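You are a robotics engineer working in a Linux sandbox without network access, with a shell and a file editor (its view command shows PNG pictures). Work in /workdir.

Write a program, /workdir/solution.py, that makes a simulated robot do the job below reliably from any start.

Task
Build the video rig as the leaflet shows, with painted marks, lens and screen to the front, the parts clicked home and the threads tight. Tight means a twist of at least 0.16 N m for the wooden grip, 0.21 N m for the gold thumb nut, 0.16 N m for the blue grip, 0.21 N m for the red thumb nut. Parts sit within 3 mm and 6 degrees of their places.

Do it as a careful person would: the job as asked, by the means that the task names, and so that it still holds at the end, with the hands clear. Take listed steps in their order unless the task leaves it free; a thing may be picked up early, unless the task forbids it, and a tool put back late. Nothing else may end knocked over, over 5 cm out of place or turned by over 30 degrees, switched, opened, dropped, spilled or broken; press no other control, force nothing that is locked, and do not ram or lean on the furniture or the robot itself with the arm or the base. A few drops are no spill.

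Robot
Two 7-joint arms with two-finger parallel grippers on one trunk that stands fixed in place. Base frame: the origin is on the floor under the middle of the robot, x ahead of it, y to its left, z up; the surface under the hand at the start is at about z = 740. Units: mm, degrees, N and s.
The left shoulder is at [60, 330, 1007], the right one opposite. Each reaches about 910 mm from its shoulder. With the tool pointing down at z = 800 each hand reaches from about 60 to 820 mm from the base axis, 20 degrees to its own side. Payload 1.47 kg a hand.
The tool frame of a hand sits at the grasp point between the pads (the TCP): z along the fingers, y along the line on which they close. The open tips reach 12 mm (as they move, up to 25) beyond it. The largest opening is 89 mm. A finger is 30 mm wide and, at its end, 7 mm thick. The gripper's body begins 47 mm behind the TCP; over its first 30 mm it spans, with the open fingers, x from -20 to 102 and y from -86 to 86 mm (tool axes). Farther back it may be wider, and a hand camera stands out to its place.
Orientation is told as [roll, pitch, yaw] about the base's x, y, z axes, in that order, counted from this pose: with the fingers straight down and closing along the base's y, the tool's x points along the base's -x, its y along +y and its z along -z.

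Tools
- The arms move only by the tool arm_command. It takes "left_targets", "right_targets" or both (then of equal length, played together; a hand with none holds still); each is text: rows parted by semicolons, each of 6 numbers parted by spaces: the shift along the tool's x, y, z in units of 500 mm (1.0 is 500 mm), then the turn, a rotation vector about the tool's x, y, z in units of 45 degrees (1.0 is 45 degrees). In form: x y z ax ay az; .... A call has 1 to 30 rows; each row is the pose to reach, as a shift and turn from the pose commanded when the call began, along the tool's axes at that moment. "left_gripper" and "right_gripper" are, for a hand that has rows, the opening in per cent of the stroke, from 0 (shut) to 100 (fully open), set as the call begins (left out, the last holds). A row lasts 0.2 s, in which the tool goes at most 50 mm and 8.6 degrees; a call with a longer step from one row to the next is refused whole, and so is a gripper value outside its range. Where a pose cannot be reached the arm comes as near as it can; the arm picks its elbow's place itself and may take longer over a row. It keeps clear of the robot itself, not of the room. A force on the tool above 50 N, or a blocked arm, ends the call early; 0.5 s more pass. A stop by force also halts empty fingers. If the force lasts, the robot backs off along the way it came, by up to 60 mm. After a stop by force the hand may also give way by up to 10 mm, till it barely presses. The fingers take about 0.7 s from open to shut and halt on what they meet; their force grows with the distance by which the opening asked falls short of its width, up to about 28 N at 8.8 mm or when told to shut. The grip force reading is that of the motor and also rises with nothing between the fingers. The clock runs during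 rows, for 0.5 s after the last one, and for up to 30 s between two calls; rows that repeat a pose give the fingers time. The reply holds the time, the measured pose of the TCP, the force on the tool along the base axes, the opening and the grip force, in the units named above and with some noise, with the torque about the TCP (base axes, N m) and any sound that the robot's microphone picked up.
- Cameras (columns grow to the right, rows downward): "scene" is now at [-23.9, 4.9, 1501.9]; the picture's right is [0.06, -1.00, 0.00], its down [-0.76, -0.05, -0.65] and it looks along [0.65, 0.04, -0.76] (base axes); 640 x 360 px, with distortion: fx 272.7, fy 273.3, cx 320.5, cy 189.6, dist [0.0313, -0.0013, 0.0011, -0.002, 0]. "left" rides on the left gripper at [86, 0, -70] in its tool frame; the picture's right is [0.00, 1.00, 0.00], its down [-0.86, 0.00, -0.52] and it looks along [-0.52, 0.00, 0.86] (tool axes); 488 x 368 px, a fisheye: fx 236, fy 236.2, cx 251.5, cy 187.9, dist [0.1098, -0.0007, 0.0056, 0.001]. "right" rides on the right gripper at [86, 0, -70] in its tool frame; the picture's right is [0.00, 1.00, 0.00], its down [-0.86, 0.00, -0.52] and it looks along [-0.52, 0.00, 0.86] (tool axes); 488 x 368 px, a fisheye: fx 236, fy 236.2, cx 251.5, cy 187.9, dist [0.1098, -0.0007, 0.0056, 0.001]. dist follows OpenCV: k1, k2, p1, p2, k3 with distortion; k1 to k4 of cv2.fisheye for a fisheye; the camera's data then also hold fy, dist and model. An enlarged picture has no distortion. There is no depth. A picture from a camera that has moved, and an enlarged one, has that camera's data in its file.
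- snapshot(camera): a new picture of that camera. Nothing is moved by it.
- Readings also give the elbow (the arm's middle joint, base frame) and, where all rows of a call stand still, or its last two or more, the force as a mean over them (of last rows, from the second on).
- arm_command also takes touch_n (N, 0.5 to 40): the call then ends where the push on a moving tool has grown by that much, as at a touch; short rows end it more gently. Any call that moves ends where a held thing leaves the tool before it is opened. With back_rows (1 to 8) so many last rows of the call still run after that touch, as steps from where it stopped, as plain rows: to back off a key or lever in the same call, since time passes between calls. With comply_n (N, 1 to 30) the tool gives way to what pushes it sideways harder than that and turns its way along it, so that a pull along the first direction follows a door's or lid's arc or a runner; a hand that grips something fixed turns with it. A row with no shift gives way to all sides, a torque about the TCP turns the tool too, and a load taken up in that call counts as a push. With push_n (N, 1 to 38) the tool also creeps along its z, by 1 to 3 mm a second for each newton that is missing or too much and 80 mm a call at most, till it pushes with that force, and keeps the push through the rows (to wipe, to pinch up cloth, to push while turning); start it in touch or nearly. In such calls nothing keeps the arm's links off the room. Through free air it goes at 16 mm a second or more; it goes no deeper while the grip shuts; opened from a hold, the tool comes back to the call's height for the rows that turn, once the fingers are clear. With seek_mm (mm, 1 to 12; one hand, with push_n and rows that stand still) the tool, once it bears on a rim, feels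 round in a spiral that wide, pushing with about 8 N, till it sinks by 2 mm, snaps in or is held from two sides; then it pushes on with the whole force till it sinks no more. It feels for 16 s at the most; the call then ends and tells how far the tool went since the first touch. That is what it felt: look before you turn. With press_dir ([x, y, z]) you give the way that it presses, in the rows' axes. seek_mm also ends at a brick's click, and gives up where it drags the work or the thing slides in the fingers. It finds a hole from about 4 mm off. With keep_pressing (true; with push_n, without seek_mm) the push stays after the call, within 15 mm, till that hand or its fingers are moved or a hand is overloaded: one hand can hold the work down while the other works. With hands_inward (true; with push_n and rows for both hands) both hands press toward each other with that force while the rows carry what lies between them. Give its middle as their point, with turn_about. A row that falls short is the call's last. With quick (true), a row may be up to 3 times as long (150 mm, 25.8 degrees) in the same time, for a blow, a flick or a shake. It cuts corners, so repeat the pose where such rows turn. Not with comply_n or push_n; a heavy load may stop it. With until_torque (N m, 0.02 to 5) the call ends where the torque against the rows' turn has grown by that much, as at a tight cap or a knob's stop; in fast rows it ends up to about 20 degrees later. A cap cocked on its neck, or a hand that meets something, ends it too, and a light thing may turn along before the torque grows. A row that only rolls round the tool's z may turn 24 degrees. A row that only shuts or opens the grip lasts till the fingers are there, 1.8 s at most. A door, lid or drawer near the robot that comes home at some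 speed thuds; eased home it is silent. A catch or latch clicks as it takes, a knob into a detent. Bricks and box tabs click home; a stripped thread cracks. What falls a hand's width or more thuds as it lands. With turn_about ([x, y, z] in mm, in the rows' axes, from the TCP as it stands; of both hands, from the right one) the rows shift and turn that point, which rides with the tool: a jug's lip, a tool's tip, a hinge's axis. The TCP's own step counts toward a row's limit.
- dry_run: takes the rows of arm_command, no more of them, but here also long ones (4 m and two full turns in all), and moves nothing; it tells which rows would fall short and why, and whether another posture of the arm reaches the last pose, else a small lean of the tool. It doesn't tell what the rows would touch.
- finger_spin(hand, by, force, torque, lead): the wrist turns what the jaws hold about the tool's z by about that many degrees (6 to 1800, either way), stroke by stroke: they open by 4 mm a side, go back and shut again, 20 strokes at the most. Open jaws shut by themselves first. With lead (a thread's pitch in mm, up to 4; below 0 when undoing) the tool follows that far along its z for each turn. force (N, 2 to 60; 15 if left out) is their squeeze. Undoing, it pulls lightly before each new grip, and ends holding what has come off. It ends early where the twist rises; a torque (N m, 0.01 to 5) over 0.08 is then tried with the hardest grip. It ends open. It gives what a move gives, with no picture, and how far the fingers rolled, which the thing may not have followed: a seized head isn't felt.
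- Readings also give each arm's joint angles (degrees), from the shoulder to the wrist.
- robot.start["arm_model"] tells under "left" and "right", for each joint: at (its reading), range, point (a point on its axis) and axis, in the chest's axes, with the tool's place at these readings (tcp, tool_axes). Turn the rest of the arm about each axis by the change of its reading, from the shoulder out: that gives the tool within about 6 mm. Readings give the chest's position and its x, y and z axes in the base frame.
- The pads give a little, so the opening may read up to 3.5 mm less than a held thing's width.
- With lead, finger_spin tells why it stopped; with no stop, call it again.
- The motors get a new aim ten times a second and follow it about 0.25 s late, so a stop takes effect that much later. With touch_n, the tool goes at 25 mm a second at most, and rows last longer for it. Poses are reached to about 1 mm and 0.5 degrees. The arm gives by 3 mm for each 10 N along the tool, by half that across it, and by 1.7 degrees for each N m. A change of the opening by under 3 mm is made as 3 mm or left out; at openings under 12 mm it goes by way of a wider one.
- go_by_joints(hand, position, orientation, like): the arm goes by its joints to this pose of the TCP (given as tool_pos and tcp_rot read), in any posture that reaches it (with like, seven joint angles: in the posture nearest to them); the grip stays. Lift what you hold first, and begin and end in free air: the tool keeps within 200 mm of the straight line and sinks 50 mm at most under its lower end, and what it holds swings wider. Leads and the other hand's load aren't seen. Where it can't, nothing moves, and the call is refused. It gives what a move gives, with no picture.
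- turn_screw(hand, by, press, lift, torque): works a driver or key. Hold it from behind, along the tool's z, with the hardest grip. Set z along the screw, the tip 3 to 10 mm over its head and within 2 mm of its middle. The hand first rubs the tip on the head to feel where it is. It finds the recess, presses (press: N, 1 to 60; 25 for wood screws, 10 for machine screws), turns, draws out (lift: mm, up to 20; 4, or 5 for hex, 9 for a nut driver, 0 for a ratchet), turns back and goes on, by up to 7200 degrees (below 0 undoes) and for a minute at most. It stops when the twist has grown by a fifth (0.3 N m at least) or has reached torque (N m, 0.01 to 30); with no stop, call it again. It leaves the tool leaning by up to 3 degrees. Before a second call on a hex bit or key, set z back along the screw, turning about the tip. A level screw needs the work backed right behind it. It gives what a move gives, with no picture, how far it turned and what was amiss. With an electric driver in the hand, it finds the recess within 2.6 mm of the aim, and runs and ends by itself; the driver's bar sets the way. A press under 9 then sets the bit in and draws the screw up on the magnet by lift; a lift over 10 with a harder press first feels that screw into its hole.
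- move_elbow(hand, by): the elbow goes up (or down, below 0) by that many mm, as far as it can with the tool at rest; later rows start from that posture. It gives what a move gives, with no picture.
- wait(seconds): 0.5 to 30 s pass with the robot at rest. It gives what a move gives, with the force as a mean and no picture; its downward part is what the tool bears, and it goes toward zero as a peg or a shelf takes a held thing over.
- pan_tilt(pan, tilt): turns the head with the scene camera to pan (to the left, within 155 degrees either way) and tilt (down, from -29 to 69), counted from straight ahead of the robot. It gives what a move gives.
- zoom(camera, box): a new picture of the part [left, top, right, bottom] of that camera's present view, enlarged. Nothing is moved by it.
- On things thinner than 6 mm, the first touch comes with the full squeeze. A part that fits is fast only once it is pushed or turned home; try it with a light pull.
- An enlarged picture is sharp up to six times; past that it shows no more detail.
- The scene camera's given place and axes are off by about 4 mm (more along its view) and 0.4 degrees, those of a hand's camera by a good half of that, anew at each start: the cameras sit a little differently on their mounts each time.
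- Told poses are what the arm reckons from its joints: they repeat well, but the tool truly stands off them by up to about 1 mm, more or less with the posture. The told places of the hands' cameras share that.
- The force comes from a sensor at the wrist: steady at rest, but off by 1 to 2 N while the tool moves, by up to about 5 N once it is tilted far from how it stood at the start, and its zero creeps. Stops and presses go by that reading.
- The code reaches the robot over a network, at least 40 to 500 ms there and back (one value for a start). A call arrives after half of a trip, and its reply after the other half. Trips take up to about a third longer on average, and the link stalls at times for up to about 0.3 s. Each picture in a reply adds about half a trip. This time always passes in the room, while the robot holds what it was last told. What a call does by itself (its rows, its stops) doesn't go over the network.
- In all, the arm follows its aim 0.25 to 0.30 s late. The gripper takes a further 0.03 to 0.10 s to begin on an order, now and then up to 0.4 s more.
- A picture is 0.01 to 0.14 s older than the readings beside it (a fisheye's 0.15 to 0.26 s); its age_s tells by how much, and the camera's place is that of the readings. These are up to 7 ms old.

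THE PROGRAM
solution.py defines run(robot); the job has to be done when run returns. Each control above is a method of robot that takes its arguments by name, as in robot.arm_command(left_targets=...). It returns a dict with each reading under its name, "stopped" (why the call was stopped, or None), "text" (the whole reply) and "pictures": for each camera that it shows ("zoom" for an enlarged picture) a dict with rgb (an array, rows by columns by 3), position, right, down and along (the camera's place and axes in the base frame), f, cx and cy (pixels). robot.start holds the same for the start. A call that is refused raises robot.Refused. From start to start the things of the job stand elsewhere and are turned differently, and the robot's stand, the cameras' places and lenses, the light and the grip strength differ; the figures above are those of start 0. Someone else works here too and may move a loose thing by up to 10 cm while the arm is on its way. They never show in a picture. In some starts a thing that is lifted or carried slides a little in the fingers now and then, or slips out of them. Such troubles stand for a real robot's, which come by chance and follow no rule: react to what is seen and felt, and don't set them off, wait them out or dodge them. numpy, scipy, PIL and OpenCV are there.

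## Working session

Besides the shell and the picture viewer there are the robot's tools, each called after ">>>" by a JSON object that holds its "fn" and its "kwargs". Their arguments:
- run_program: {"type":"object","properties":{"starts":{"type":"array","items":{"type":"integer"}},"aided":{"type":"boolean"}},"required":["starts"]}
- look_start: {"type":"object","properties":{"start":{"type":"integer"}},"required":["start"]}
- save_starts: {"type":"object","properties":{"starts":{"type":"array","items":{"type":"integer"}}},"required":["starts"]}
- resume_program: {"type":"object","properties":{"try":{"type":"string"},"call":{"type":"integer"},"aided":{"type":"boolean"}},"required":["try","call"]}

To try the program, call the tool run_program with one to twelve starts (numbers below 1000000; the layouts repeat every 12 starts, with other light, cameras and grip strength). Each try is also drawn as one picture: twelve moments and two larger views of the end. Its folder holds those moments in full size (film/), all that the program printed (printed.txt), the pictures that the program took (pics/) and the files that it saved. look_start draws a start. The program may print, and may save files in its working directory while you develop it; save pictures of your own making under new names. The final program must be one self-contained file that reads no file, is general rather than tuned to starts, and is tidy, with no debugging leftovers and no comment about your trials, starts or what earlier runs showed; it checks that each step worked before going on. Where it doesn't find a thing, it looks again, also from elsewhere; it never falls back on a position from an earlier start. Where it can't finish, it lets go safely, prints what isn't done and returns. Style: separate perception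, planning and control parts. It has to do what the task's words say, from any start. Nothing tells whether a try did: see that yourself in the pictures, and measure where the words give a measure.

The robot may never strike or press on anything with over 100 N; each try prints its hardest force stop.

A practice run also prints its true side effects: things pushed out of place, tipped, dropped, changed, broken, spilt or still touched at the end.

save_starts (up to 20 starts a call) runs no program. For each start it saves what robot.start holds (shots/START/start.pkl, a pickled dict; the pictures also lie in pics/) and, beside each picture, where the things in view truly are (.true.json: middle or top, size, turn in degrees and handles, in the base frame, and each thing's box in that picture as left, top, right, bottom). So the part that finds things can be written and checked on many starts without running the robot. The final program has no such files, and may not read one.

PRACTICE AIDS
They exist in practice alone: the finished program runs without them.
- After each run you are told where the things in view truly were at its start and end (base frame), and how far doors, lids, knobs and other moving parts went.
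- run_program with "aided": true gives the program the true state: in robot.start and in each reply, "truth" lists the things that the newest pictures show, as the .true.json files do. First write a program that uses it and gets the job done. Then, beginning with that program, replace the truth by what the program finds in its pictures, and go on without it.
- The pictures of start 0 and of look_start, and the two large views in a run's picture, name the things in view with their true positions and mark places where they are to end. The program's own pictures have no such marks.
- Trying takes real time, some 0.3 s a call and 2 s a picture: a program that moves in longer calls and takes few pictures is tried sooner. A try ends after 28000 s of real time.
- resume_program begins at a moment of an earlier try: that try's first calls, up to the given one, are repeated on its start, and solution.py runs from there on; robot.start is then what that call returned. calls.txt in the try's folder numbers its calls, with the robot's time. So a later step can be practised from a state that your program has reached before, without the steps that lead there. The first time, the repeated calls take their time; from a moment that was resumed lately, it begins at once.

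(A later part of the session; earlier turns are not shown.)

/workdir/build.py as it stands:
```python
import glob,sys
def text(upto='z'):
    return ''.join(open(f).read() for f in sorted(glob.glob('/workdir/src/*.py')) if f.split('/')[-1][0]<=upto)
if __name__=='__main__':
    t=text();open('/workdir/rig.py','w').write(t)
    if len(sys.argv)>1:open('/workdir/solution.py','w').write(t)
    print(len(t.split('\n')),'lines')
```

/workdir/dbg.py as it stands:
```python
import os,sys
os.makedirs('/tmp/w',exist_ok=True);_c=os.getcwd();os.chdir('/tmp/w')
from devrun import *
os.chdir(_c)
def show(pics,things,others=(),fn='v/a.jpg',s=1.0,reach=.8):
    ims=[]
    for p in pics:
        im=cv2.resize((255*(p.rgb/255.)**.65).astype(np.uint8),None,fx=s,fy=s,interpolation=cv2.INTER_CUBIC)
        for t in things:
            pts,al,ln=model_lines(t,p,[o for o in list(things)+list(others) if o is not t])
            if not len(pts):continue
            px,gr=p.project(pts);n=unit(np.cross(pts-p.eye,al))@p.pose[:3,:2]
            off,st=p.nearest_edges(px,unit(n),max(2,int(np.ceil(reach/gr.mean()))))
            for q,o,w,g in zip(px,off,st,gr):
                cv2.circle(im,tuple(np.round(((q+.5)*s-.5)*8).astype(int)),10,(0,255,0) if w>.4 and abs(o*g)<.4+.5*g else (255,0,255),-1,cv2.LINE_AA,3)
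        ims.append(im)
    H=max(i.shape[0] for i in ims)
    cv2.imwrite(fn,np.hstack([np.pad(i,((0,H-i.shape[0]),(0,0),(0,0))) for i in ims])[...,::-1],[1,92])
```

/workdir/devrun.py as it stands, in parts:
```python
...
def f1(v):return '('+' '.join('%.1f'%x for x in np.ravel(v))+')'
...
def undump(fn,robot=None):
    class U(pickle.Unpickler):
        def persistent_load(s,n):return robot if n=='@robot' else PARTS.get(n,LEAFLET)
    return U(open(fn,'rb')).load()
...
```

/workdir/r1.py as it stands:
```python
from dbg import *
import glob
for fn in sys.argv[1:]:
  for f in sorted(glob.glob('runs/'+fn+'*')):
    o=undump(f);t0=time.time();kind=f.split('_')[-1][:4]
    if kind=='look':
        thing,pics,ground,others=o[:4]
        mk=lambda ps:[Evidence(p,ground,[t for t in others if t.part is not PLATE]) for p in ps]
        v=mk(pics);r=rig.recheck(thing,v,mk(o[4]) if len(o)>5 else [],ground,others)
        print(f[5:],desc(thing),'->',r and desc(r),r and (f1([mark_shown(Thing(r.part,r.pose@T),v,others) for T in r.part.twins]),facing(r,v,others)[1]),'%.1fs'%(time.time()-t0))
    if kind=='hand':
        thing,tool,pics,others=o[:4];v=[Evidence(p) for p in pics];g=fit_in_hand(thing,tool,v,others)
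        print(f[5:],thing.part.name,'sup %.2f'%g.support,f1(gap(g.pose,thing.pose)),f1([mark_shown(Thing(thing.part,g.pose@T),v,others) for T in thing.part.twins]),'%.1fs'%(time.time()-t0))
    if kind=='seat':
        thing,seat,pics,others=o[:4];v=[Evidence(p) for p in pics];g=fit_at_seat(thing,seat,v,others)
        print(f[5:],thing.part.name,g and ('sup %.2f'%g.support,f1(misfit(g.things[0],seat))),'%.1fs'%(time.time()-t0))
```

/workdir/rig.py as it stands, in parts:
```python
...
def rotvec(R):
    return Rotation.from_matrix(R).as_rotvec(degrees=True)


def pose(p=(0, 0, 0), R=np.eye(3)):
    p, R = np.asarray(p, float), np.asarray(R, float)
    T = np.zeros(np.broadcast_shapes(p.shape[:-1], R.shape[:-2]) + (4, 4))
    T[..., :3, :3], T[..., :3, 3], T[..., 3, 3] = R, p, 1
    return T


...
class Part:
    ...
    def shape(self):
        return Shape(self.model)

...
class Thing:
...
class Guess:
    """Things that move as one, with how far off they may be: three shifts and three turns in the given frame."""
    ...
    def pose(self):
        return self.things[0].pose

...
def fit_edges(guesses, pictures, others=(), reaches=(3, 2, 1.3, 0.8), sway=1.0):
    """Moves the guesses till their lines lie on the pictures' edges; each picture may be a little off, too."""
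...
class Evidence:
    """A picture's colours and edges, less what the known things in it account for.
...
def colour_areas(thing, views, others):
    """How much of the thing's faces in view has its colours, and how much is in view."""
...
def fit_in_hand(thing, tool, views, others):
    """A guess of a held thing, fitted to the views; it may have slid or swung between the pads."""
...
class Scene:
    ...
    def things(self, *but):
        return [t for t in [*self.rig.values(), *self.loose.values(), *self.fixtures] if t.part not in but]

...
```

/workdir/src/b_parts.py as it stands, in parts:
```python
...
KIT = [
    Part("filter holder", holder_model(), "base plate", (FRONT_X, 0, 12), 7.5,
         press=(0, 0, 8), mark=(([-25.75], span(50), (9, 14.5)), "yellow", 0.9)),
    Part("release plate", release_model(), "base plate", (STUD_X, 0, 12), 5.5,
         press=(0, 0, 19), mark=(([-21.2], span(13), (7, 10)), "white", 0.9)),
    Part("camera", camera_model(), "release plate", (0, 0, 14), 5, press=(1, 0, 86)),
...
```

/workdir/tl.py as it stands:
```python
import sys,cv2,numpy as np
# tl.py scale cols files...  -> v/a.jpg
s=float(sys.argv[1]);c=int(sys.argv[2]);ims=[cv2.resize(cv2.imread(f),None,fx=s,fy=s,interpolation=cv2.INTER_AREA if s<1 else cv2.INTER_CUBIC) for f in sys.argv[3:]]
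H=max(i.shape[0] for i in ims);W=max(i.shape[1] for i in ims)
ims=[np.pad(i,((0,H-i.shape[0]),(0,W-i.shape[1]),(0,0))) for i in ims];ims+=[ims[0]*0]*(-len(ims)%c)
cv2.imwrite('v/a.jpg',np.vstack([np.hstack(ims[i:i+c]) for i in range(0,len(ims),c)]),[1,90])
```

View /workdir/runs/030_start32/film.png

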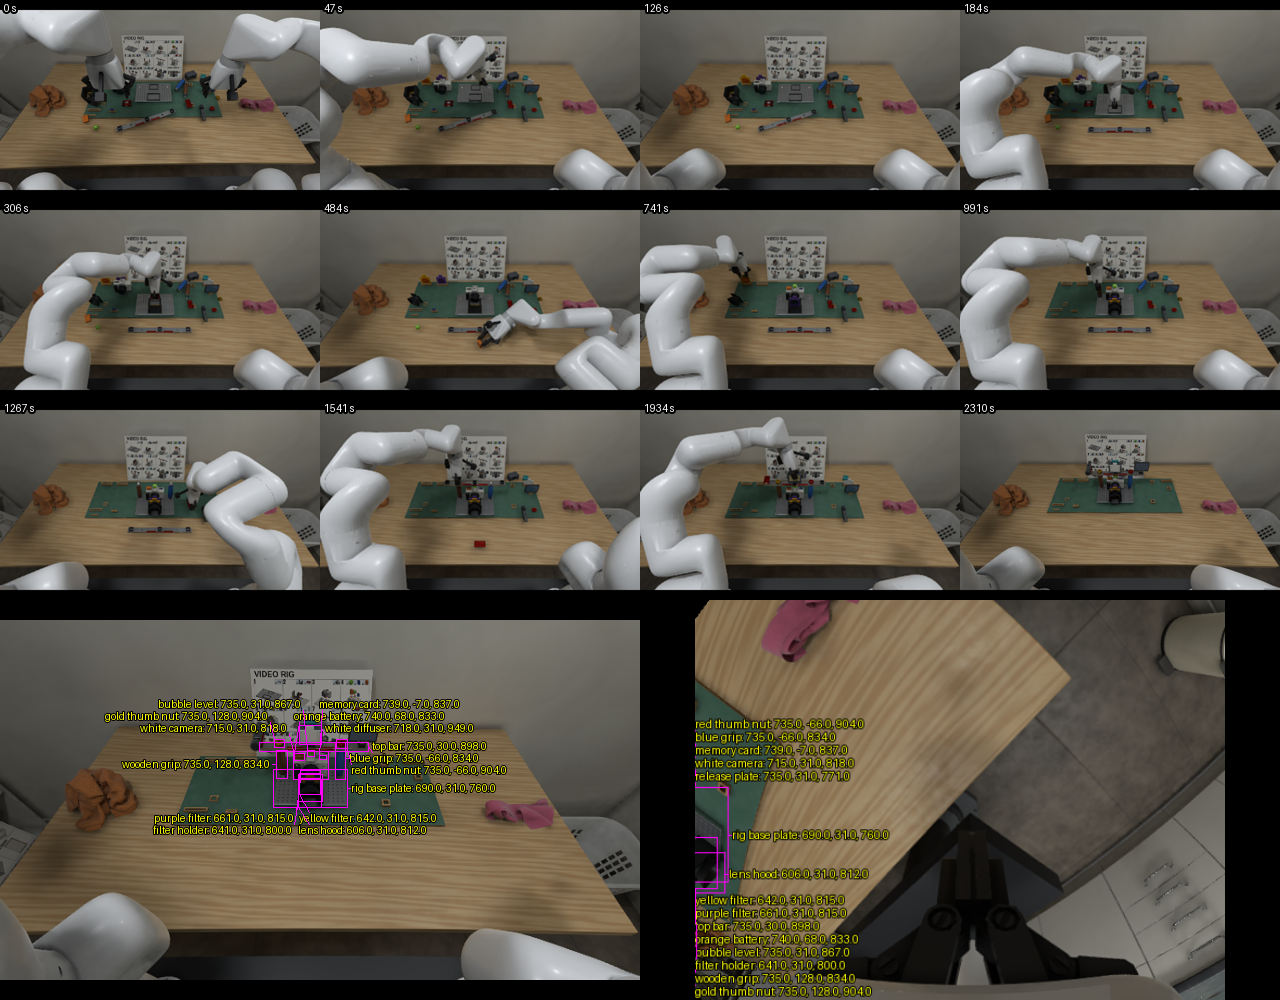

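```bash
cd /workdir && sed -n '/^class Part/,/^def label/p' src/b_parts.py; python3 - <<'E'
from dbg import *
for p in KIT:print(p.name,'twins',len(p.twins),'lookalikes',len(p.lookalikes),'turns',p.turns,'mark',p.mark is not None)
E
python3 tl.py 0.7 1 runs/030_start32/ov/0093_look.jpg runs/030_start32/ov/0107_hand.jpg; grep -a -h "facing" runs/0[23]*/log.txt | grep -a -E "\(-0\.[3-9]\)|\(-1.0\)" | wc -l
```

```text
class Part:
    """A kind of thing, and how it goes into the rig."""
    name: str
    model: list
    parent: str = None
    seat: tuple = (0, 0, 0)     # its place in the parent's frame
    entry: float = 0.0          # how far it goes into or over its parent
    joint: str = "click"        # "click", "thread" or "slide"
    turns: int = 1              # in how many turns about z it looks the same
    press: tuple = ()           # the point on its top where it is pressed home
    mark: tuple = None          # the box of the mark on its front, its colour (None: any contrast) and its share of the box
    tight: float = 0.0          # the twist that its thread needs
    travel: float = 0.0         # how far its thread draws it down
    tender: tuple = ()          # faces (axis, place) that are not to be gripped
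    give: float = 0.4           # the pads bear on what lies this near to a face
    fixed: bool = False         # it is always found upright

    @cached_property
    def shape(self):
        return Shape(self.model)

    @cached_property
    def bulk(self):
        """Its centre of mass and a guess of its weight."""
        axes = [np.linspace(a, b, 25)[1::2] for a, b in zip(self.shape.low, self.shape.high)]
        grid = np.array(list(itertools.product(*axes)))
        inside = self.shape.distance(grid) < 0
        return grid[inside].mean(0), inside.mean() * np.prod(self.shape.high - self.shape.low) * 1e-5

    @cached_property
    def spins(self):
        """The turns that leave it as it is."""
        return pose(R=rot(np.outer(np.arange(self.turns) * 360 / self.turns, Z)))

    def _similar(self, turns, same, slack, share):
        """Those of the turns about its middle that change its form by little; none of them repeats another."""
        found = []
        for T in turned(np.eye(4), turns, self.shape.middle):
            known = np.array([np.eye(4)] + found)[:, None, None] @ np.array(same)[:, None] @ self.spins
            if gap(known, T)[1].min() > 20 and np.mean(self.shape.distance(apply(T, self.shape.skin)) > slack) < share:
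                found.append(T)
        return found

    @cached_property
    def twins(self):
        """The half turns after which only its mark tells the difference; no turn comes first."""
        return [np.eye(4)] + (self._similar(180 * np.array([Z, X, Y]), [np.eye(4)], 1, 0.06) if self.mark else [])

    @cached_property
    def lookalikes(self):
        """The turns after which it could be taken for itself at a glance."""
        return self._similar(Rotation.create_group("O").as_rotvec(degrees=True), self.twins, 4, 0.2)

    @cached_property
    def mark_place(self):
        return np.array([np.mean(limits) for limits in self.mark[0]])

    @cached_property
    def mark_normal(self):
        return -X if len(self.mark[0][0]) == 1 else Z

    @cached_property
    def faces(self):
        """The ways in which it can lie: its downward direction, and the lean in degrees that topples it."""
        if self.fixed:
            return [(-Z, 90.0)]
        vertices, centre = self.shape.vertices, self.bulk[0]
        found = []
        for *down, offset in np.unique(ConvexHull(vertices).equations.round(4) + 0.0, axis=0):
            R = frame_along(down)
            base = (vertices[vertices @ down + offset > -0.3] - centre) @ R
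            room = -ConvexHull(base[:, :2], qhull_options="QJ").equations[:, 2].max()
            found.append((np.array(down), np.degrees(np.arctan2(room, base[:, 2].max()))))
        faces = []
        for down, lean in sorted(found, key=lambda face: -face[1]):
            if lean > 2 and all(angle(self.spins[:, :3, :3] @ down, other).min() > 14 for other, _ in faces):
                faces.append((down, lean))
        return faces


def label(size):
filter holder twins 1 lookalikes 1 turns 1 mark True
release plate twins 2 lookalikes 0 turns 1 mark True
camera twins 1 lookalikes 0 turns 1 mark False
orange battery twins 2 lookalikes 0 turns 2 mark True
bubble level twins 1 lookalikes 5 turns 4 mark False
memory card twins 2 lookalikes 1 turns 2 mark True
purple filter twins 1 lookalikes 1 turns 2 mark False
yellow filter twins 1 lookalikes 1 turns 2 mark False
lens hood twins 1 lookalikes 7 turns 1 mark False
wooden grip twins 1 lookalikes 1 turns 24 mark False
blue grip twins 1 lookalikes 1 turns 24 mark False
top bar twins 2 lookalikes 0 turns 1 mark True
gold thumb nut twins 1 lookalikes 1 turns 24 mark False
red thumb nut twins 1 lookalikes 1 turns 24 mark False
mic mount twins 2 lookalikes 0 turns 1 mark True
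LED light twins 1 lookalikes 1 turns 1 mark False
monitor twins 2 lookalikes 0 turns 1 mark True
diffuser twins 1 lookalikes 3 turns 2 mark False
teal battery twins 2 lookalikes 1 turns 2 mark True
microphone twins 1 lookalikes 4 turns 1 mark False
4
```

View /workdir/v/a.jpg

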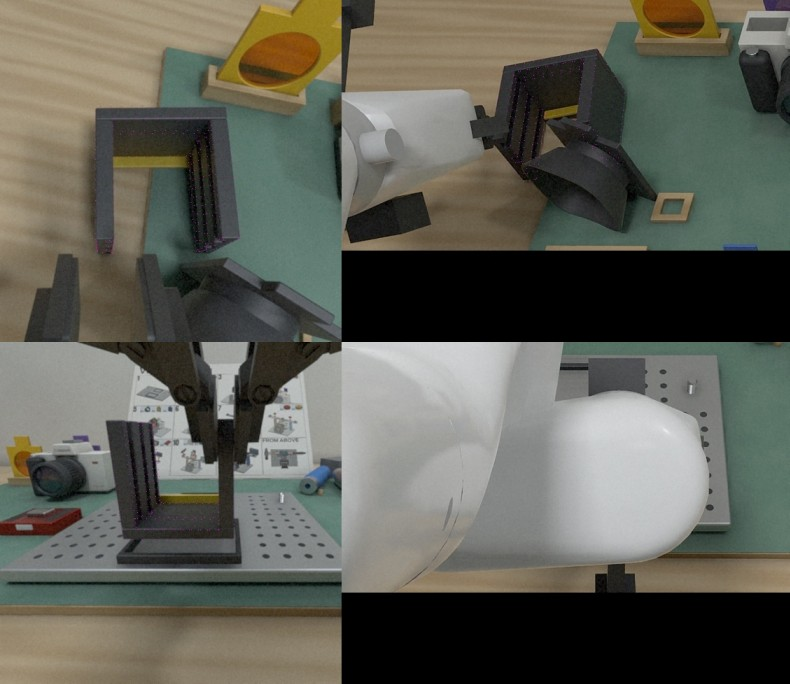

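```bash
cd /workdir && sed -i 's/\[np.eye(4)\], 1, 0.06) if self.mark/[np.eye(4)], 1.7, 0.06) if self.mark/' src/b_parts.py && python3 build.py && python3 - <<'E'
from dbg import *
for p in KIT:
    if p.mark:print(p.name,'twins',[f1(rotvec(T[:3,:3])) for T in p.twins],'lookalikes',len(p.lookalikes))
E
python3 r1.py 030_start32/k/0093 030_start32/k/0107;  grep -a "facing" runs/0[23]*/log.txt | grep -a -E "\(-0\.[3-9]\)|\(-1.0\)"; ls runs/030_start32; grep -a -E "^(59|6[0-9]|9[0-9]|10[0-9]|11[0-9]|12[0-9]|13[0-9]|14[0-5]) " runs/030_start33/log.txt | cut -c1-150 | head -90
```

```text
3336 lines
filter holder twins ['(0.0 0.0 0.0)', '(0.0 0.0 180.0)'] lookalikes 0
release plate twins ['(0.0 0.0 0.0)', '(0.0 0.0 180.0)'] lookalikes 0
orange battery twins ['(0.0 0.0 0.0)', '(180.0 0.0 0.0)'] lookalikes 0
memory card twins ['(0.0 0.0 0.0)', '(180.0 0.0 0.0)'] lookalikes 1
top bar twins ['(0.0 0.0 0.0)', '(0.0 0.0 180.0)'] lookalikes 0
mic mount twins ['(0.0 0.0 0.0)', '(0.0 0.0 180.0)'] lookalikes 0
monitor twins ['(0.0 0.0 0.0)', '(0.0 0.0 180.0)'] lookalikes 0
teal battery twins ['(0.0 0.0 0.0)', '(180.0 0.0 0.0)'] lookalikes 1
030_start32/k/0093_look.pkl filter (678.2 451.1 771.6) up(-0.99 0.12 -0.06) yaw -172  -> filter (677.9 451.3 771.8) up(-0.99 0.12 -0.07) yaw -171  ('(-0.9 0.0)', 1) 3.9s
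030_start32/k/0107_hand.pkl filter holder sup 0.73 (0.1 0.3) (-0.8 0.0) 0.5s
runs/028_start24/log.txt:124  facing (-0.6) 0
runs/030_start32/log.txt:93  facing (-0.7) 0
runs/030_start32/log.txt:104  facing (-0.8) 0
runs/030_start32/log.txt:107  facing (-0.8) 0
calls.txt
ck_00.pkl
ck_03.pkl
ck_05.pkl
ck_06.pkl
ck_09.pkl
ck_11.pkl
ck_14.pkl
ck_16.pkl
ck_17.pkl
ck_20.pkl
ck_s.pkl
film
film.png
k
log.txt
ov
pics
printed.txt
solution.py
59    r go_b  (299.6 -619.9 1059.8) (-0.1 0.0 129.9) F (-0.3 0.1 0.4)  w 88.8
59   found base p (689.8 118.2 760.7) up(0.00 0.00 1.00) yaw -0 err(-0.2 0.2 0.7)
59   found releas (594.4 287.5 757.5) up(-0.00 0.00 1.00) yaw -0 err(-0.6 -0.5 -0.5)
59   found mic mo (559.8 -266.9 762.4) up(0.00 0.00 1.00) yaw 17 
59   found top ba (439.9 134.4 753.6) up(0.05 -0.02 1.00) yaw 33 err(2.3 0.5 -3.6)
59   found filter (658.6 490.1 773.7) up(1.00 0.00 0.00) yaw -92 err(0.6 -0.9 -0.3)
59   found blue g (681.9 -51.3 821.0) up(0.00 -0.00 1.00) yaw 125 err(-0.1 0.7 -0.0)
59   found camera (690.8 354.1 791.0) up(0.01 0.00 1.00) yaw 16 err(3.8 5.8 0.0)
59   found red th (603.9 -120.6 755.4) up(-0.00 -0.00 1.00) yaw -147 err(-0.1 0.4 0.4)
59   found monito (695.0 -255.9 785.8) up(0.02 0.01 1.00) yaw -0 
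59   found lens h (481.8 387.2 784.4) up(-0.05 -0.01 1.00) yaw 167 err(-0.1 -2.8 -0.5)
59   found teal b (859.5 -203.9 747.1) up(1.00 0.00 0.00) yaw -91 
59   found gold t (629.7 -46.5 755.5) up(-0.00 0.00 1.00) yaw -133 err(-0.4 0.5 0.5)
59   found orange (521.6 485.9 770.2) up(-0.00 0.00 1.00) yaw 8 err(-0.4 -2.1 0.2)
59   found yellow (774.5 467.4 793.8) up(0.00 -0.00 1.00) yaw -0 err(0.5 -0.6 -0.2)
59   found microp (567.7 -179.4 763.9) up(0.00 0.00 1.00) yaw 1 
59   found bubble (364.0 453.3 751.2) up(-0.00 -0.00 1.00) yaw -53 err(0.0 -0.7 0.2)
59   found LED li (695.2 -123.1 769.2) up(1.00 -0.00 0.00) yaw 123 
59   found diffus (775.3 -256.0 778.6) up(-0.00 0.00 1.00) yaw 180 err(0.3 1.0 -0.4)
59   found purple (774.4 357.5 793.9) up(-0.00 -0.00 1.00) yaw 180 err(-0.6 -0.5 -0.1)
59   found wooden (774.9 -51.3 820.9) up(0.00 0.00 1.00) yaw 33 err(-0.1 0.7 -0.1)
59   found memory (534.3 366.8 764.2) up(0.00 0.00 1.00) yaw -0 err(-0.7 -1.2 0.2)
59   found leafle (920.7 131.9 869.7) up(0.00 -0.00 1.00) yaw -0 
59 CHECKPOINT s t 83 cpu 79
59 PLAN top bar left x 28.0 lean 3/0 aside to (425.0 135.0 740.2) cost 4.7 centre (0.0 0.0 6.0)
61    l r15 gripper=43.8 (436.4 133.9 830.7) (-2.3 1.5 123.2) F (0.1 0.0 0.3)  w 39.2
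63  recheck top ba (439.0 134.6 755.1) up(0.05 -0.02 1.00) yaw 33 err(1.3 0.7 -2.1) moved(1.8) v6/4
63  facing (0.9 -0.5) 2
64    l r1  (435.8 134.8 809.0) (-3.0 1.3 122.7) F (0.1 -0.3 0.2)  w 39.2
65    l r8 touch_n=4 (438.3 134.6 771.4) (-2.9 1.3 123.2) F (0.4 0.0 0.3)  w 39.2
66    l r1 gripper=20.2 (438.3 134.5 771.5) (-2.9 1.3 123.2) F (-0.1 0.3 1.4)  w 28.1
67    l r4 touch_n=7.0 (438.2 134.5 799.1) (-2.9 1.3 123.3) F (0.4 -0.1 0.1)  w 18.0 stopped in row 4 (left hand): the held thing left the tool; the c
67 TROUBLE in take : it slipped out of the fingers
69    l r9 gripper=100.0 (424.4 52.6 1077.5) (0.0 -5.7 80.0) F (0.2 0.1 0.8)  w 88.8
91    l r26  (308.0 607.6 1056.3) (0.6 -1.8 -136.3) F (0.6 0.0 0.0)  w 88.8
93    l r2  (299.8 619.8 1058.6) (0.1 -0.3 -130.0) F (0.4 -0.4 0.3)  w 88.8
94  recheck top ba (443.0 136.5 754.4) up(0.05 -0.03 1.00) yaw 32 err(1.3 -0.5 -2.8) moved(0.4) v7/4
94  facing (0.9 -0.3) 2
94 PLAN top bar left x 28.0 lean 3/0 aside to (425.0 135.0 740.2) cost 4.7 centre (0.0 0.0 6.0)
96    l r15 gripper=43.8 (439.9 136.3 829.9) (-2.9 1.5 122.0) F (0.4 -0.2 0.4)  w 39.2
98  recheck top ba (443.4 137.9 754.8) up(0.05 -0.02 1.00) yaw 32 err(1.8 0.9 -2.3) moved(1.5) v7/7
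98  facing (0.9 -0.6) 2
99    l r1  (440.0 137.8 809.0) (-2.9 1.5 122.2) F (0.3 0.2 0.5)  w 39.2
100    l r8 touch_n=4 (443.7 137.5 772.1) (-3.2 1.1 122.7) F (0.4 -0.2 0.8)  w 39.2
101    l r1  (441.8 137.7 770.8) (-2.9 1.5 122.2) F (0.4 -0.2 0.5)  w 39.2
102    l r1 gripper=20.2 (441.8 137.7 770.9) (-2.9 1.5 122.1) F (0.6 -1.0 0.5)  w 28.1
103    l r4 touch_n=7.0 (441.2 138.5 798.7) (-2.9 1.5 122.2) F (0.2 -0.3 -2.4)  w 28.1
105    l r6  (424.7 135.1 795.7) (-0.3 0.1 90.0) F (0.4 -0.2 -2.3)  w 28.1
107  inhand sup 0.83 seen 1849 d (-0.5 -1.0 -1.2) (-0.3 -0.0 0.1) doubt (0.3 0.2 0.3 0.4 0.1 0.1) err(-0.2 1.3 -1.2)
107 TROUBLE in put_down : there is no place to put it down
108    l r3 touch_n=7.0 (425.1 134.9 811.2) (-0.3 0.2 90.0) F (0.5 -0.3 -1.5)  w 28.1
108 TROUBLE in put_down : there is no place to put it down
109    l r3 touch_n=7.0 (425.9 134.4 825.2) (-0.3 0.1 90.0) F (0.3 0.0 -2.3)  w 28.1
109 TROUBLE in put_down : there is no place to put it down
110    l r3 touch_n=7.0 (425.7 134.7 840.5) (-0.3 0.1 90.0) F (0.5 0.1 -2.4)  w 28.1
110 TROUBLE in put_down : there is no place to put it down
111    l r3 touch_n=7.0 (425.5 135.0 855.7) (-0.3 0.1 90.1) F (0.6 0.0 -2.5)  w 28.1
111 TROUBLE in put_down : there is no place to put it down
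112    l r3 touch_n=7.0 (426.3 134.8 871.1) (-0.3 0.2 90.1) F (0.4 -0.1 -2.2)  w 28.1
112 TROUBLE in put_down : there is no place to put it down
113    l r3 touch_n=7.0 (426.0 134.5 885.5) (-0.3 0.1 90.0) F (0.3 -0.1 -2.4)  w 28.1
113 TROUBLE in put_down : there is no place to put it down
114    l r3 touch_n=7.0 (425.8 134.8 901.1) (-0.3 0.2 90.1) F (0.3 -0.1 -2.3)  w 28.1
114 TROUBLE in put_down : there is no place to put it down
115    l r3 touch_n=7.0 (426.0 135.0 916.2) (-0.3 0.2 90.1) F (0.7 0.1 -2.3)  w 28.1
115 TROUBLE in put_down : there is no place to put it down
116    l r3 touch_n=7.0 (426.4 134.3 930.3) (-0.3 0.2 90.0) F (0.6 -0.1 -2.2)  w 28.1
116 TROUBLE in put_down : there is no place to put it down
117    l r3 touch_n=7.0 (426.3 135.0 946.1) (-0.3 0.2 90.1) F (0.6 -0.1 -2.1)  w 28.1
117 TROUBLE in put_down : there is no place to put it down
118    l r3 touch_n=7.0 (425.9 134.4 960.6) (-0.3 0.2 90.1) F (0.5 0.0 -2.5)  w 28.1
118 TROUBLE in put_down : there is no place to put it down
119    l r3 touch_n=7.0 (426.4 134.4 975.5) (-0.3 0.2 90.1) F (0.5 0.3 -2.5)  w 28.1
119 TROUBLE in put_down : there is no place to put it down
120    l r3 touch_n=7.0 (426.2 134.6 990.7) (-0.2 0.1 90.1) F (0.5 -0.1 -2.2)  w 28.1
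122    l r6  (423.3 134.4 794.8) (-0.3 0.1 90.0) F (0.1 0.2 -2.2)  w 28.1
124  inhand sup 0.92 seen 1849 d (-0.2 -0.1 -0.2) (-0.4 -0.1 0.0) doubt (0.3 0.2 0.3 0.4 0.1 0.1) err(0.5 0.8 -0.9)
126    l r2  (424.4 134.6 794.9) (-0.3 0.1 90.1) F (0.2 0.2 -2.2)  w 28.1
128  inhand sup 0.90 seen 1845 d (0.1 0.0 0.1) (-0.1 0.0 0.1) doubt (0.3 0.2 0.3 0.4 0.1 0.1) err(0.6 0.9 -0.9)
129    l r5 touch_n=4 (423.5 134.6 769.8) (-0.2 0.1 90.1) F (0.5 0.0 -2.4)  w 28.1
130    l r7 touch_n=2.5 (423.7 134.8 765.6) (-0.3 0.1 90.2) F (0.4 -0.1 -2.2)  w 28.1 touch7
131    l r1 gripper=43.8 (423.8 134.8 765.7) (-0.3 0.1 90.2) F (0.3 0.2 0.2)  w 38.4
132    l r4  (422.9 135.4 825.6) (-0.3 0.1 90.2) F (0.2 0.3 0.1)  w 38.4
132 PLAN top bar left x 28.0 lean 0/0 aside to (425.0 135.0 740.2) cost 4.7 centre (0.0 0.0 6.0)
134    l r2 gripper=43.8 (426.1 134.3 828.0) (0.4 -0.4 90.1) F (0.3 0.3 0.4)  w 38.4
136  recheck top ba (425.2 134.7 750.6) up(0.00 -0.00 1.00) yaw 0 err(1.2 0.7 -0.4) moved(1.6) v2/0
136  facing (0.8 -0.8) 2
137    l r1  (425.0 134.6 805.3) (-0.1 0.1 90.1) F (0.5 0.4 0.7)  w 38.4
138    l r8 touch_n=4 (425.4 134.4 767.2) (-0.1 0.1 90.1) F (0.4 0.1 0.4)  w 38.4
139    l r1 gripper=20.2 (425.1 134.5 767.3) (-0.1 0.1 90.1) F (0.0 -0.2 0.4)  w 28.1
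```

```bash
cd /workdir && grep -a -n "facing\|filter holder\|recheck filter" runs/028_start24/log.txt | head -14 | cut -c1-140; cat > q10.py <<'E'
from dbg import *
import glob,collections
def rate(thing,tool,views,others):
    part=thing.part;scale=0.2*part.shape.radius+2
    g=Guess([thing],[4,1.5,4,.8,6,.8],tool@pose(12*Z))
    fit_edges([g],[v.picture for v in views],others,(4,3,2,1.3,.8))
    alike,area=colour_areas(g.things[0],views,others)
    return (2.5*alike-1.5*area)/scale+2*g.seen*(g.support-.4),g.support,alike/(area+10)
d=collections.defaultdict(list)
for fn in sys.argv[1:]:
  for f in sorted(glob.glob('runs/'+fn+'/k/*hand*')):
    thing,tool,pics,others=undump(f)[:4]
    if not thing.part.lookalikes or len(d[thing.part.name])>7:continue
    v=[Evidence(p) for p in pics];g=fit_in_hand(thing,tool,v,others)
    a=rate(g.things[0],tool,v,others);b=max(rate(Thing(thing.part,g.pose@L),tool,v,others) for L in thing.part.lookalikes)
    d[thing.part.name].append('%.0f/%.0f(%.2f/%.2f)'%(a[0],b[0],a[1],b[1]))
for k,v in d.items():print(k,' '.join(v))
E
python3 q10.py 030_start31 030_start32 030_start34 029_start30
```

```text
61:63  facing (0.9 -0.9) 2
84:89 ===== filter holder
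85:89 PLAN filter holder left y 10.0 lean 45/45 to (335.0 375.0 741.7) cost 6.6 centre (20.5 32.9 44.0)
87:93  recheck filter (718.4 389.0 775.0) up(1.00 0.00 0.00) yaw 4 err(1.4 0.0 1.0) moved(0.5) v4/2
88:93  facing (0.0) 1
100:106 PLAN filter holder left y 75.8 lean 15/15 final cost 1.2 centre (0.5 0.0 65.2)
102:110  recheck filter (336.5 375.6 777.6) up(-0.00 -0.00 1.00) yaw 60 err(0.5 1.6 -1.4) moved(3.3) v2/0
103:110  facing (0.7) 2
110:118  facing (0.7) 2
115:121  facing (0.7) 2
120:124  facing (-0.6) 0
138:138  atseat filter holder sup 0.73 col 0.91 err(-2.8 1.9 -5.6) [762.0, 846.0]
140:138  INSPECT filter holder fast False (5.7 -2.4 3.3)
149:153  atseat filter holder sup 0.48 col 0.95 err(5.9 0.7 -3.0) [762.0, 846.0]
blue grip 178/-4(1.00/0.35) 668/353(0.95/0.67) 653/372(0.93/0.69) 598/59(0.82/0.34) 481/202(0.84/0.60) 668/386(0.95/0.70) 647/380(0.94/0.69) 645/357(0.94/0.67)
wooden grip 595/208(0.83/0.48) 409/228(0.87/0.62) 158/20(0.59/0.40) 202/67(0.62/0.43) 212/54(0.82/0.45) 600/298(0.90/0.60) 480/268(0.79/0.58) 383/188(0.87/0.63)
bubble level 325/143(0.95/0.57) 300/197(0.89/0.65) 272/177(0.82/0.56) 307/142(0.90/0.52) 330/199(0.95/0.67) 369/223(0.93/0.65) 324/218(0.83/0.64) 337/163(0.92/0.56)
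memory card 129/50(1.00/0.56) 123/88(0.99/0.75) 128/68(1.00/0.65) 124/77(0.97/0.71) 124/49(0.97/0.56) 116/72(0.96/0.68) 144/53(0.96/0.54) 131/84(0.97/0.74)
purple filter 640/134(0.82/0.44) 636/200(0.84/0.48) 654/209(0.82/0.49) 654/123(0.83/0.43) 626/173(0.79/0.46) 708/271(0.84/0.51) 706/191(0.82/0.45) 642/174(0.83/0.47)
yellow filter 673/227(0.86/0.49) 745/170(0.92/0.45) 679/142(0.85/0.45) 700/242(0.87/0.54) 690/169(0.88/0.47) 680/180(0.87/0.48) 694/136(0.86/0.45) 703/123(0.87/0.44)
lens hood 1206/851(0.92/0.68) 863/530(0.91/0.60) 867/402(0.95/0.48) 887/395(0.93/0.46) 872/514(0.93/0.62) 865/398(0.91/0.49) 839/390(0.90/0.53) 1228/681(0.96/0.61)
red thumb nut 296/234(1.00/0.62) 248/66(0.99/0.34) 245/106(0.98/0.42) 261/165(0.98/0.50) 260/143(0.99/0.46) 349/242(0.98/0.55) 255/109(0.98/0.39) 255/86(0.96/0.34)
gold thumb nut 233/142(0.99/0.49) 243/98(0.94/0.38) 205/67(0.95/0.40) 307/229(0.99/0.61) 236/113(0.93/0.42) 243/130(0.97/0.46) 220/123(1.00/0.49) 227/86(0.92/0.36)
LED light 1034/194(0.96/0.32) 1026/176(0.95/0.31) 1435/248(0.92/0.39) 1367/556(0.91/0.60) 1421/666(0.91/0.66) 1324/310(0.86/0.40) 1545/545(0.90/0.48) 1332/601(0.93/0.66)
diffuser 695/419(0.94/0.61) 683/400(0.92/0.60) 719/401(0.92/0.60) 658/291(0.88/0.49) 704/391(0.92/0.58) 687/371(0.91/0.54) 662/345(0.90/0.55) 665/335(0.90/0.51)
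teal battery 426/143(0.97/0.48) 307/217(1.00/0.83) 328/125(0.99/0.58) 325/159(1.00/0.53) 274/174(0.99/0.68) 338/214(0.99/0.84) 335/138(1.00/0.53) 734/263(0.93/0.45)
microphone 552/457(0.84/0.82) 512/414(0.80/0.78) 503/402(0.79/0.73) 181/155(0.81/0.83) 209/186(0.88/0.89) 268/175(0.80/0.64) 264/182(0.79/0.71) 303/203(0.87/0.76)
```

```bash
cd /workdir && sed -n 108,150p runs/028_start24/log.txt | cut -c1-140; python3 r1.py 028_start24/k/012; python3 tl.py 0.7 1 runs/028_start24/ov/0124_hand.jpg
```

```text
116    l r14  (544.1 29.7 872.6) (0.6 -15.1 179.8) F (0.2 -0.4 -1.3)  w 76.0
118  inhand sup 0.79 seen 2517 d (-1.2 -1.1 -1.4) (0.6 1.5 -0.1) doubt (0.3 0.2 0.3 0.1 0.2 0.1) err(-0.7 0.5 -1.9)
118  facing (0.7) 2
118  rig True (591.4 32.1 749.7) -0.1 err(-3.6 1.1 2.2)
118  pair seat-nominal (-1.3 -0.4 -1.7) (0.3 -0.3 -0.2) held-seat (1.2 -1.3 44.6) (-0.3 -0.5 0.3)
119    l r4  (544.0 31.2 843.0) (0.1 -15.5 180.0) F (0.5 0.0 -1.6)  w 76.0
121  inhand sup 0.80 seen 2558 d (-0.1 0.0 0.3) (-0.0 -0.2 0.1) doubt (0.3 0.2 0.3 0.1 0.2 0.1) err(-1.3 1.2 -1.4)
121  facing (0.7) 2
121  rig True (593.0 31.1 749.7) -0.2 err(-2.0 0.1 2.2)
121  pair seat-nominal (0.8 0.8 -0.7) (-0.1 -0.4 -0.0) held-seat (-4.7 0.4 13.0) (0.5 0.9 0.1)
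122    l r2  (547.1 30.8 845.6) (0.6 -14.5 179.3) F (0.1 -0.4 -1.2)  w 76.0
124  inhand sup 0.73 seen 2471 d (0.6 -0.2 1.2) (-0.1 -0.8 -0.0) doubt (0.3 0.2 0.2 0.1 0.2 0.1) err(-1.2 0.8 -4.0)
124  facing (-0.6) 0
124  rig True (593.6 30.8 749.7) -0.2 err(-1.4 -0.2 2.2)
124  pair seat-nominal (0.9 0.7 -0.4) (-0.0 -0.4 0.0) held-seat (-1.8 -0.0 13.7) (-0.2 0.9 -0.3)
124  insert rise 0 tool at seat (547.8 30.6 831.9)
125    l r1  @(-0.2 0.1 12.1) (0.2 -13.5 179.9) F (0.4 -0.1 -1.3)  w 76.0
126    l r8 touch_n=3 @(0.2 0.3 2.5) (0.2 -13.6 179.9) F (0.0 -0.3 -0.5)  w 76.0 touch8
127    l r8 push_n=5 @(0.5 0.1 2.3) (0.3 -13.4 179.9) F (-1.1 0.5 4.1) T0.02 -0.01 -0.02 w 76.0
128    l r8 push_n=10 @(0.3 0.1 2.2) (0.3 -13.1 179.8) F (-1.5 0.5 8.3) T-0.13 -0.06 -0.01 w 76.0
129    l r8 push_n=15 @(-0.0 0.3 2.1) (0.3 -12.9 179.7) F (-0.4 -0.4 13.7) T-0.04 -0.12 0.00 w 76.0
130    l r8 push_n=20 @(-2.9 0.3 -0.6) (0.0 -13.0 179.7) F (-4.9 1.0 18.1) T0.09 -0.12 0.01 w 76.0
131    l r8 push_n=25 @(-5.1 0.4 -3.0) (-0.3 -13.5 179.7) F (-0.5 -0.6 24.0) T-0.04 0.05 0.04 w 76.0
132    l r6 push_n=10.5 @(-6.3 1.1 -2.9) (-0.3 -13.7 179.9) F (2.8 -0.6 8.5) T-0.10 0.04 -0.01 w 76.0
133    l r6 push_n=4.4 @(-6.6 1.2 -2.9) (-0.3 -13.7 180.0) F (1.0 -0.9 5.0) T0.10 0.09 0.02 w 76.0
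134    l r6 push_n=1 @(-8.4 0.9 -2.5) (-0.2 -14.0 179.9) F (-1.5 -0.8 2.0) T-0.09 0.11 0.03 w 76.0
134  inserted True clicks 0 height -2.5
135    l r1 gripper=91.9 (539.2 31.5 829.4) (-0.2 -13.9 179.9) F (0.3 -0.2 -0.2)  w 82.0
136    l r3  (551.3 31.7 871.9) (-0.3 -13.9 179.9) F (0.4 -0.3 -0.5)  w 82.0
138  rig True (594.0 31.0 749.7) -0.3 err(-1.0 -0.0 2.2)
138  atseat filter holder sup 0.73 col 0.91 err(-2.8 1.9 -5.6) [762.0, 846.0]
138  pair seat-nominal (-0.2 0.6 -1.2) (-0.3 -0.3 -0.1) held-seat (-5.7 0.4 -2.4) (-0.2 -3.3 0.3)
138  INSPECT filter holder fast False (5.7 -2.4 3.3)
140    l r18  (301.1 619.5 1059.5) (0.1 -0.1 -130.2) F (0.3 -0.3 0.1)  w 82.0
141    l go_b  (300.8 619.8 1059.2) (-0.1 -0.1 -130.0) F (-0.1 -0.4 0.1)  w 82.0
143    l r17 gripper=100.0 (542.9 42.6 968.9) (0.1 -5.7 -80.1) F (0.1 -0.2 0.0)  w 88.8
146    l r26 gripper=100.0 (440.8 51.4 924.9) (-35.3 21.6 108.5) F (0.1 0.1 1.0)  w 88.8
148    l r3  (433.3 53.0 921.0) (-41.6 14.8 97.5) F (-0.3 0.1 1.1)  w 88.8
151    l r27  (300.0 619.6 1061.0) (0.1 -0.1 -129.9) F (0.2 -0.1 -0.1)  w 88.8
152    l go_b  (300.2 619.4 1060.4) (0.0 -0.2 -130.2) F (0.1 -0.1 -0.1)  w 88.8
153  rig True (596.5 31.5 749.7) -0.2 err(1.5 0.5 2.2)
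153  atseat filter holder sup 0.48 col 0.95 err(5.9 0.7 -3.0) [762.0, 846.0]
153  pair seat-nominal (0.4 0.3 -1.3) (0.2 -0.2 0.0) held-seat (-1.6 0.2 1.2) (0.1 1.0 0.6)
028_start24/k/0121_hand.pkl filter holder sup 0.80 (0.4 0.3) (0.7 -0.7) 1.5s
028_start24/k/0124_hand.pkl filter holder sup 0.73 (1.3 0.8) (-0.6 -0.7) 0.6s
```

View /workdir/v/a.jpg

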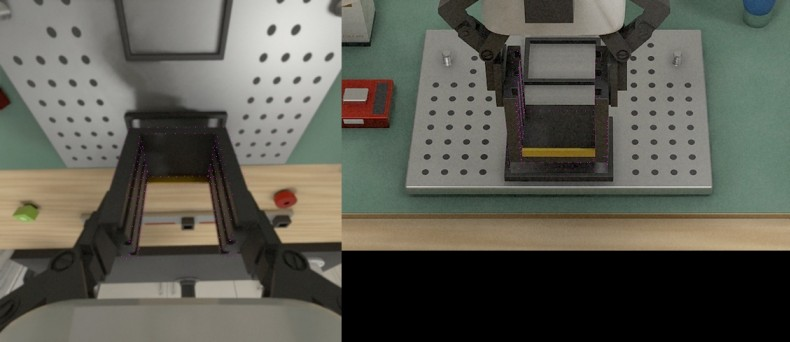

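```bash
cd /workdir && for f in runs/02[1-9]_start*/log.txt runs/030*/log.txt; do echo -n "$(dirname $f | cut -c6-) "; grep -a -m1 "found base" $f | sed 's/.*err/err/' | tr '\n' ' '; grep -a "rig True" $f | sed -n '10,60p' | sed 's/.*err(//;s/)//' | awk '{x+=$1;y+=$2;z+=$3;n++} END{if(n)printf "rig %.1f %.1f %.1f ",x/n,y/n,z/n}'; grep -a "inserted True" $f | awk '{printf "%s ",$NF}' | cut -c1-60; echo; done | grep err; grep -a -B1 -A3 "touch_n=3 " runs/028_start24/log.txt | head -8 | cut -c1-130;  for f in runs/028* runs/029* runs/030*; do grep -a -m1 -E "^(7|8|9|1[0-9])[0-9] +[lr] r[0-9]+ touch_n=3 " $f/log.txt | cut -c1-120; done
```

```text
021_start12 err(-0.4 -0.1 1.1) rig -0.6 -0.3 1.1 0.3 -0.3 5.6 0.7 1.3 -0.6 0.5 
021_start13 err(0.3 -0.2 1.3) rig 0.2 0.0 1.3 0.4 -0.4 5.1 0.2 
021_start14 err(-1.5 -0.0 0.8) rig -1.5 -0.2 0.8 -0.3 0.8 1.3 4.5 
021_start17 err(-0.6 0.2 0.9) rig -0.6 0.8 0.9 -0.4 5.4 0.2 
022_start16 err(-0.2 -0.8 2.6) rig 0.1 -0.9 2.6 1.2 -1.1 2.8 -0.4 0.5 6.5 -0.2 0.3 0.6 5.7 4.9 1.6 8.8 3.6 -
022_start17 err(-0.4 0.3 1.3) rig -0.2 0.4 1.3 5.0 -0.2 2.8 0.7 1.1 6.5 -0.0 0.1 -0.1 10.6 4.6 0.2 7.7 8.0 
022_start18 err(0.0 0.1 1.4) rig -0.7 -0.2 1.4 1.3 -0.4 2.4 0.7 0.0 7.2 0.1 0.5 -0.4 4.4 4.8 
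022_start19 err(-0.3 0.2 1.7) rig 0.0 -0.3 1.7 0.1 -0.3 3.1 0.5 0.5 8.7 0.2 0.1 0.1 4.4 4.8 1.6 8.0 8.4 -0.
024_start20 err(0.9 -0.3 0.3) rig 0.8 -0.1 0.3 0.9 -0.1 2.9 -2.3 0.0 0.5 0.3 0.6 -0.0 4.3 5.5 1.4 7.6 8.3 0
024_start21 err(-0.5 -0.3 1.5) rig -0.0 -0.3 1.5 0.3 -0.3 3.4 1.3 1.7 0.1 0.7 0.8 2.8 4.6 5.1 0.1 7.7 7.7 0.2
024_start22 err(0.3 0.5 1.7) rig 0.6 -0.1 1.7 6.0 0.1 3.0 12.2 0.2 1.2 1.1 0.4 0.5 5.2 4.7 1.7 8.1 8.1 0.5
024_start23 err(0.1 0.9 0.8) rig -0.4 0.3 0.8 4.9 -0.3 2.7 0.5 0.7 1.1 0.4 0.1 0.5 5.0 4.9 0.5 8.1 8.4 -1.
025_start20 err(0.9 -0.3 0.3) 
025_start22 err(0.1 0.6 2.3) 
026_start20 err(1.0 -0.4 0.3) 
026_start22 err(0.5 0.6 1.8) 
028_start24 err(0.5 -0.0 2.2) rig 0.5 0.3 2.2 -2.5 -0.1 3.1 1.4 0.4 1.1 0.3 0.6 -0.6 4.9 4.8 0.9 7.4 8.4 0
028_start25 err(-0.5 -0.0 1.1) rig -0.6 -0.4 1.1 0.6 0.0 2.6 0.5 0.5 0.4 -0.5 0.4 -0.4 4.7 4.9 
028_start26 err(-0.4 -0.2 1.7) rig -0.5 -0.2 1.7 4.1 -0.3 3.2 1.0 0.9 0.7 1.5 0.5 -0.2 5.2 5.1 0.8 7.6 8.2 0.
028_start27 err(0.0 0.6 0.8) rig 0.3 0.6 0.8 0.8 -0.6 3.4 0.1 1.0 0.5 1.1 0.4 1.1 4.6 5.1 1.1 8.2 8.4 -0.
029_start28 err(0.7 0.2 -0.5) rig 0.8 -0.1 -0.5 1.0 0.5 3.1 0.1 0.8 0.7 0.4 0.3 4.5 4.9 0.0 7.2 8.4 8.9 -1.1
029_start29 err(1.3 1.6 1.5) rig 1.0 1.2 1.5 4.3 -0.4 2.3 0.1 0.4 0.7 0.4 0.4 1.2 4.7 5.6 0.8 8.1 7.5 -0.
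029_start30 err(-0.5 0.1 0.6) rig -0.0 -0.1 0.6 0.9 -0.2 2.5 0.2 1.1 0.4 1.9 1.0 0.5 4.6 4.7 0.9 8.2 8.7 -0.
029_start37 err(0.7 1.0 0.3) rig 0.6 0.7 0.3 0.9 -1.1 2.7 0.7 0.9 0.6 0.8 0.0 0.1 4.8 4.7 2.6 7.1 8.1 -1.
030_start31 err(1.1 -0.2 1.6) rig 1.1 -0.5 1.6 0.7 -0.6 3.3 0.9 0.7 1.2 0.7 -0.0 0.1 5.2 5.1 1.5 7.9 8.6 0.
030_start32 err(0.1 0.1 0.9) rig 0.3 -0.4 0.9 5.2 -0.1 2.9 0.4 0.2 1.3 0.3 0.5 0.2 4.9 4.8 1.0 7.9 8.7 0.2
030_start33 err(-0.2 0.2 0.7) rig -0.7 -0.2 0.7 1.5 -0.7 3.7 1.4 0.6 1.2 
030_start34 err(0.3 -0.6 1.1) rig 0.5 -0.8 1.1 4.5 0.1 2.5 0.1 0.8 0.4 1.0 0.8 -0.7 4.8 5.0 2.1 7.6 8.3 -1.
81    l r3  (647.3 30.6 787.7) (0.0 0.0 89.7) F (0.2 0.0 0.0)  w 70.5
82    l r10 touch_n=3 (647.9 30.7 783.0) (-0.1 0.0 90.2) F (-0.5 0.0 0.9)  w 70.5 touch8
83    l r1  (647.8 31.2 786.8) (-0.1 0.0 90.2) F (0.3 -0.3 -0.3)  w 70.5
84    l r1 gripper=56.6 (646.9 31.1 786.9) (-0.1 0.0 90.2) F (0.0 0.6 0.2)  w 60.8
85    l r18 touch_n=25 (547.4 31.5 787.0) (-0.6 0.0 90.3) F (5.8 -0.9 -0.1)  w 60.8
--
125    l r1  @(-0.2 0.1 12.1) (0.2 -13.5 179.9) F (0.4 -0.1 -1.3)  w 76.0
126    l r8 touch_n=3 @(0.2 0.3 2.5) (0.2 -13.6 179.9) F (0.0 -0.3 -0.5)  w 76.0 touch8
82    l r10 touch_n=3 (647.9 30.7 783.0) (-0.1 0.0 90.2) F (-0.5 0.0 0.9)  w 70.5 touch8
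100    l r10 touch_n=3 (646.2 30.0 778.9) (-0.1 -0.1 89.9) F (0.0 0.1 0.6)  w 70.4 touch10
84    l r10 touch_n=3 (646.3 29.7 780.0) (0.2 0.4 90.2) F (0.5 -0.2 0.7)  w 70.0 touch10
82    l r10 touch_n=3 (647.7 80.6 779.2) (-0.1 0.0 89.9) F (0.3 -0.5 0.4)  w 71.0 touch7
82    r r11 touch_n=3 (647.6 -19.3 779.6) (0.1 -0.1 -89.9) F (0.0 0.0 0.6)  w 70.8 touch8
82    l r10 touch_n=3 (647.4 32.0 779.7) (-0.1 -0.1 90.1) F (-0.2 0.7 1.3)  w 70.4 touch10
82    l r10 touch_n=3 (646.9 31.0 779.4) (0.1 0.2 90.4) F (-0.2 -0.1 1.5)  w 70.7 touch9
101    l r10 touch_n=3 (646.7 32.1 779.5) (0.0 0.2 89.9) F (-0.1 0.5 1.0)  w 69.9 touch9
118    l r10 touch_n=3 (648.4 30.0 780.3) (-0.1 0.0 90.1) F (-0.2 0.0 1.2)  w 70.5 touch10
82    l r9 touch_n=3 (646.3 30.7 779.0) (-0.3 0.0 90.1) F (-0.2 0.1 0.4)  w 70.4 touch9
154    l r11 touch_n=3 (640.7 118.4 778.7) (-0.2 -0.3 90.2) F (0.6 0.4 0.8)  w 70.8 touch11
82    l r10 touch_n=3 (646.5 28.3 780.7) (0.0 0.1 90.1) F (0.3 0.5 0.4)  w 70.6 touch7
```

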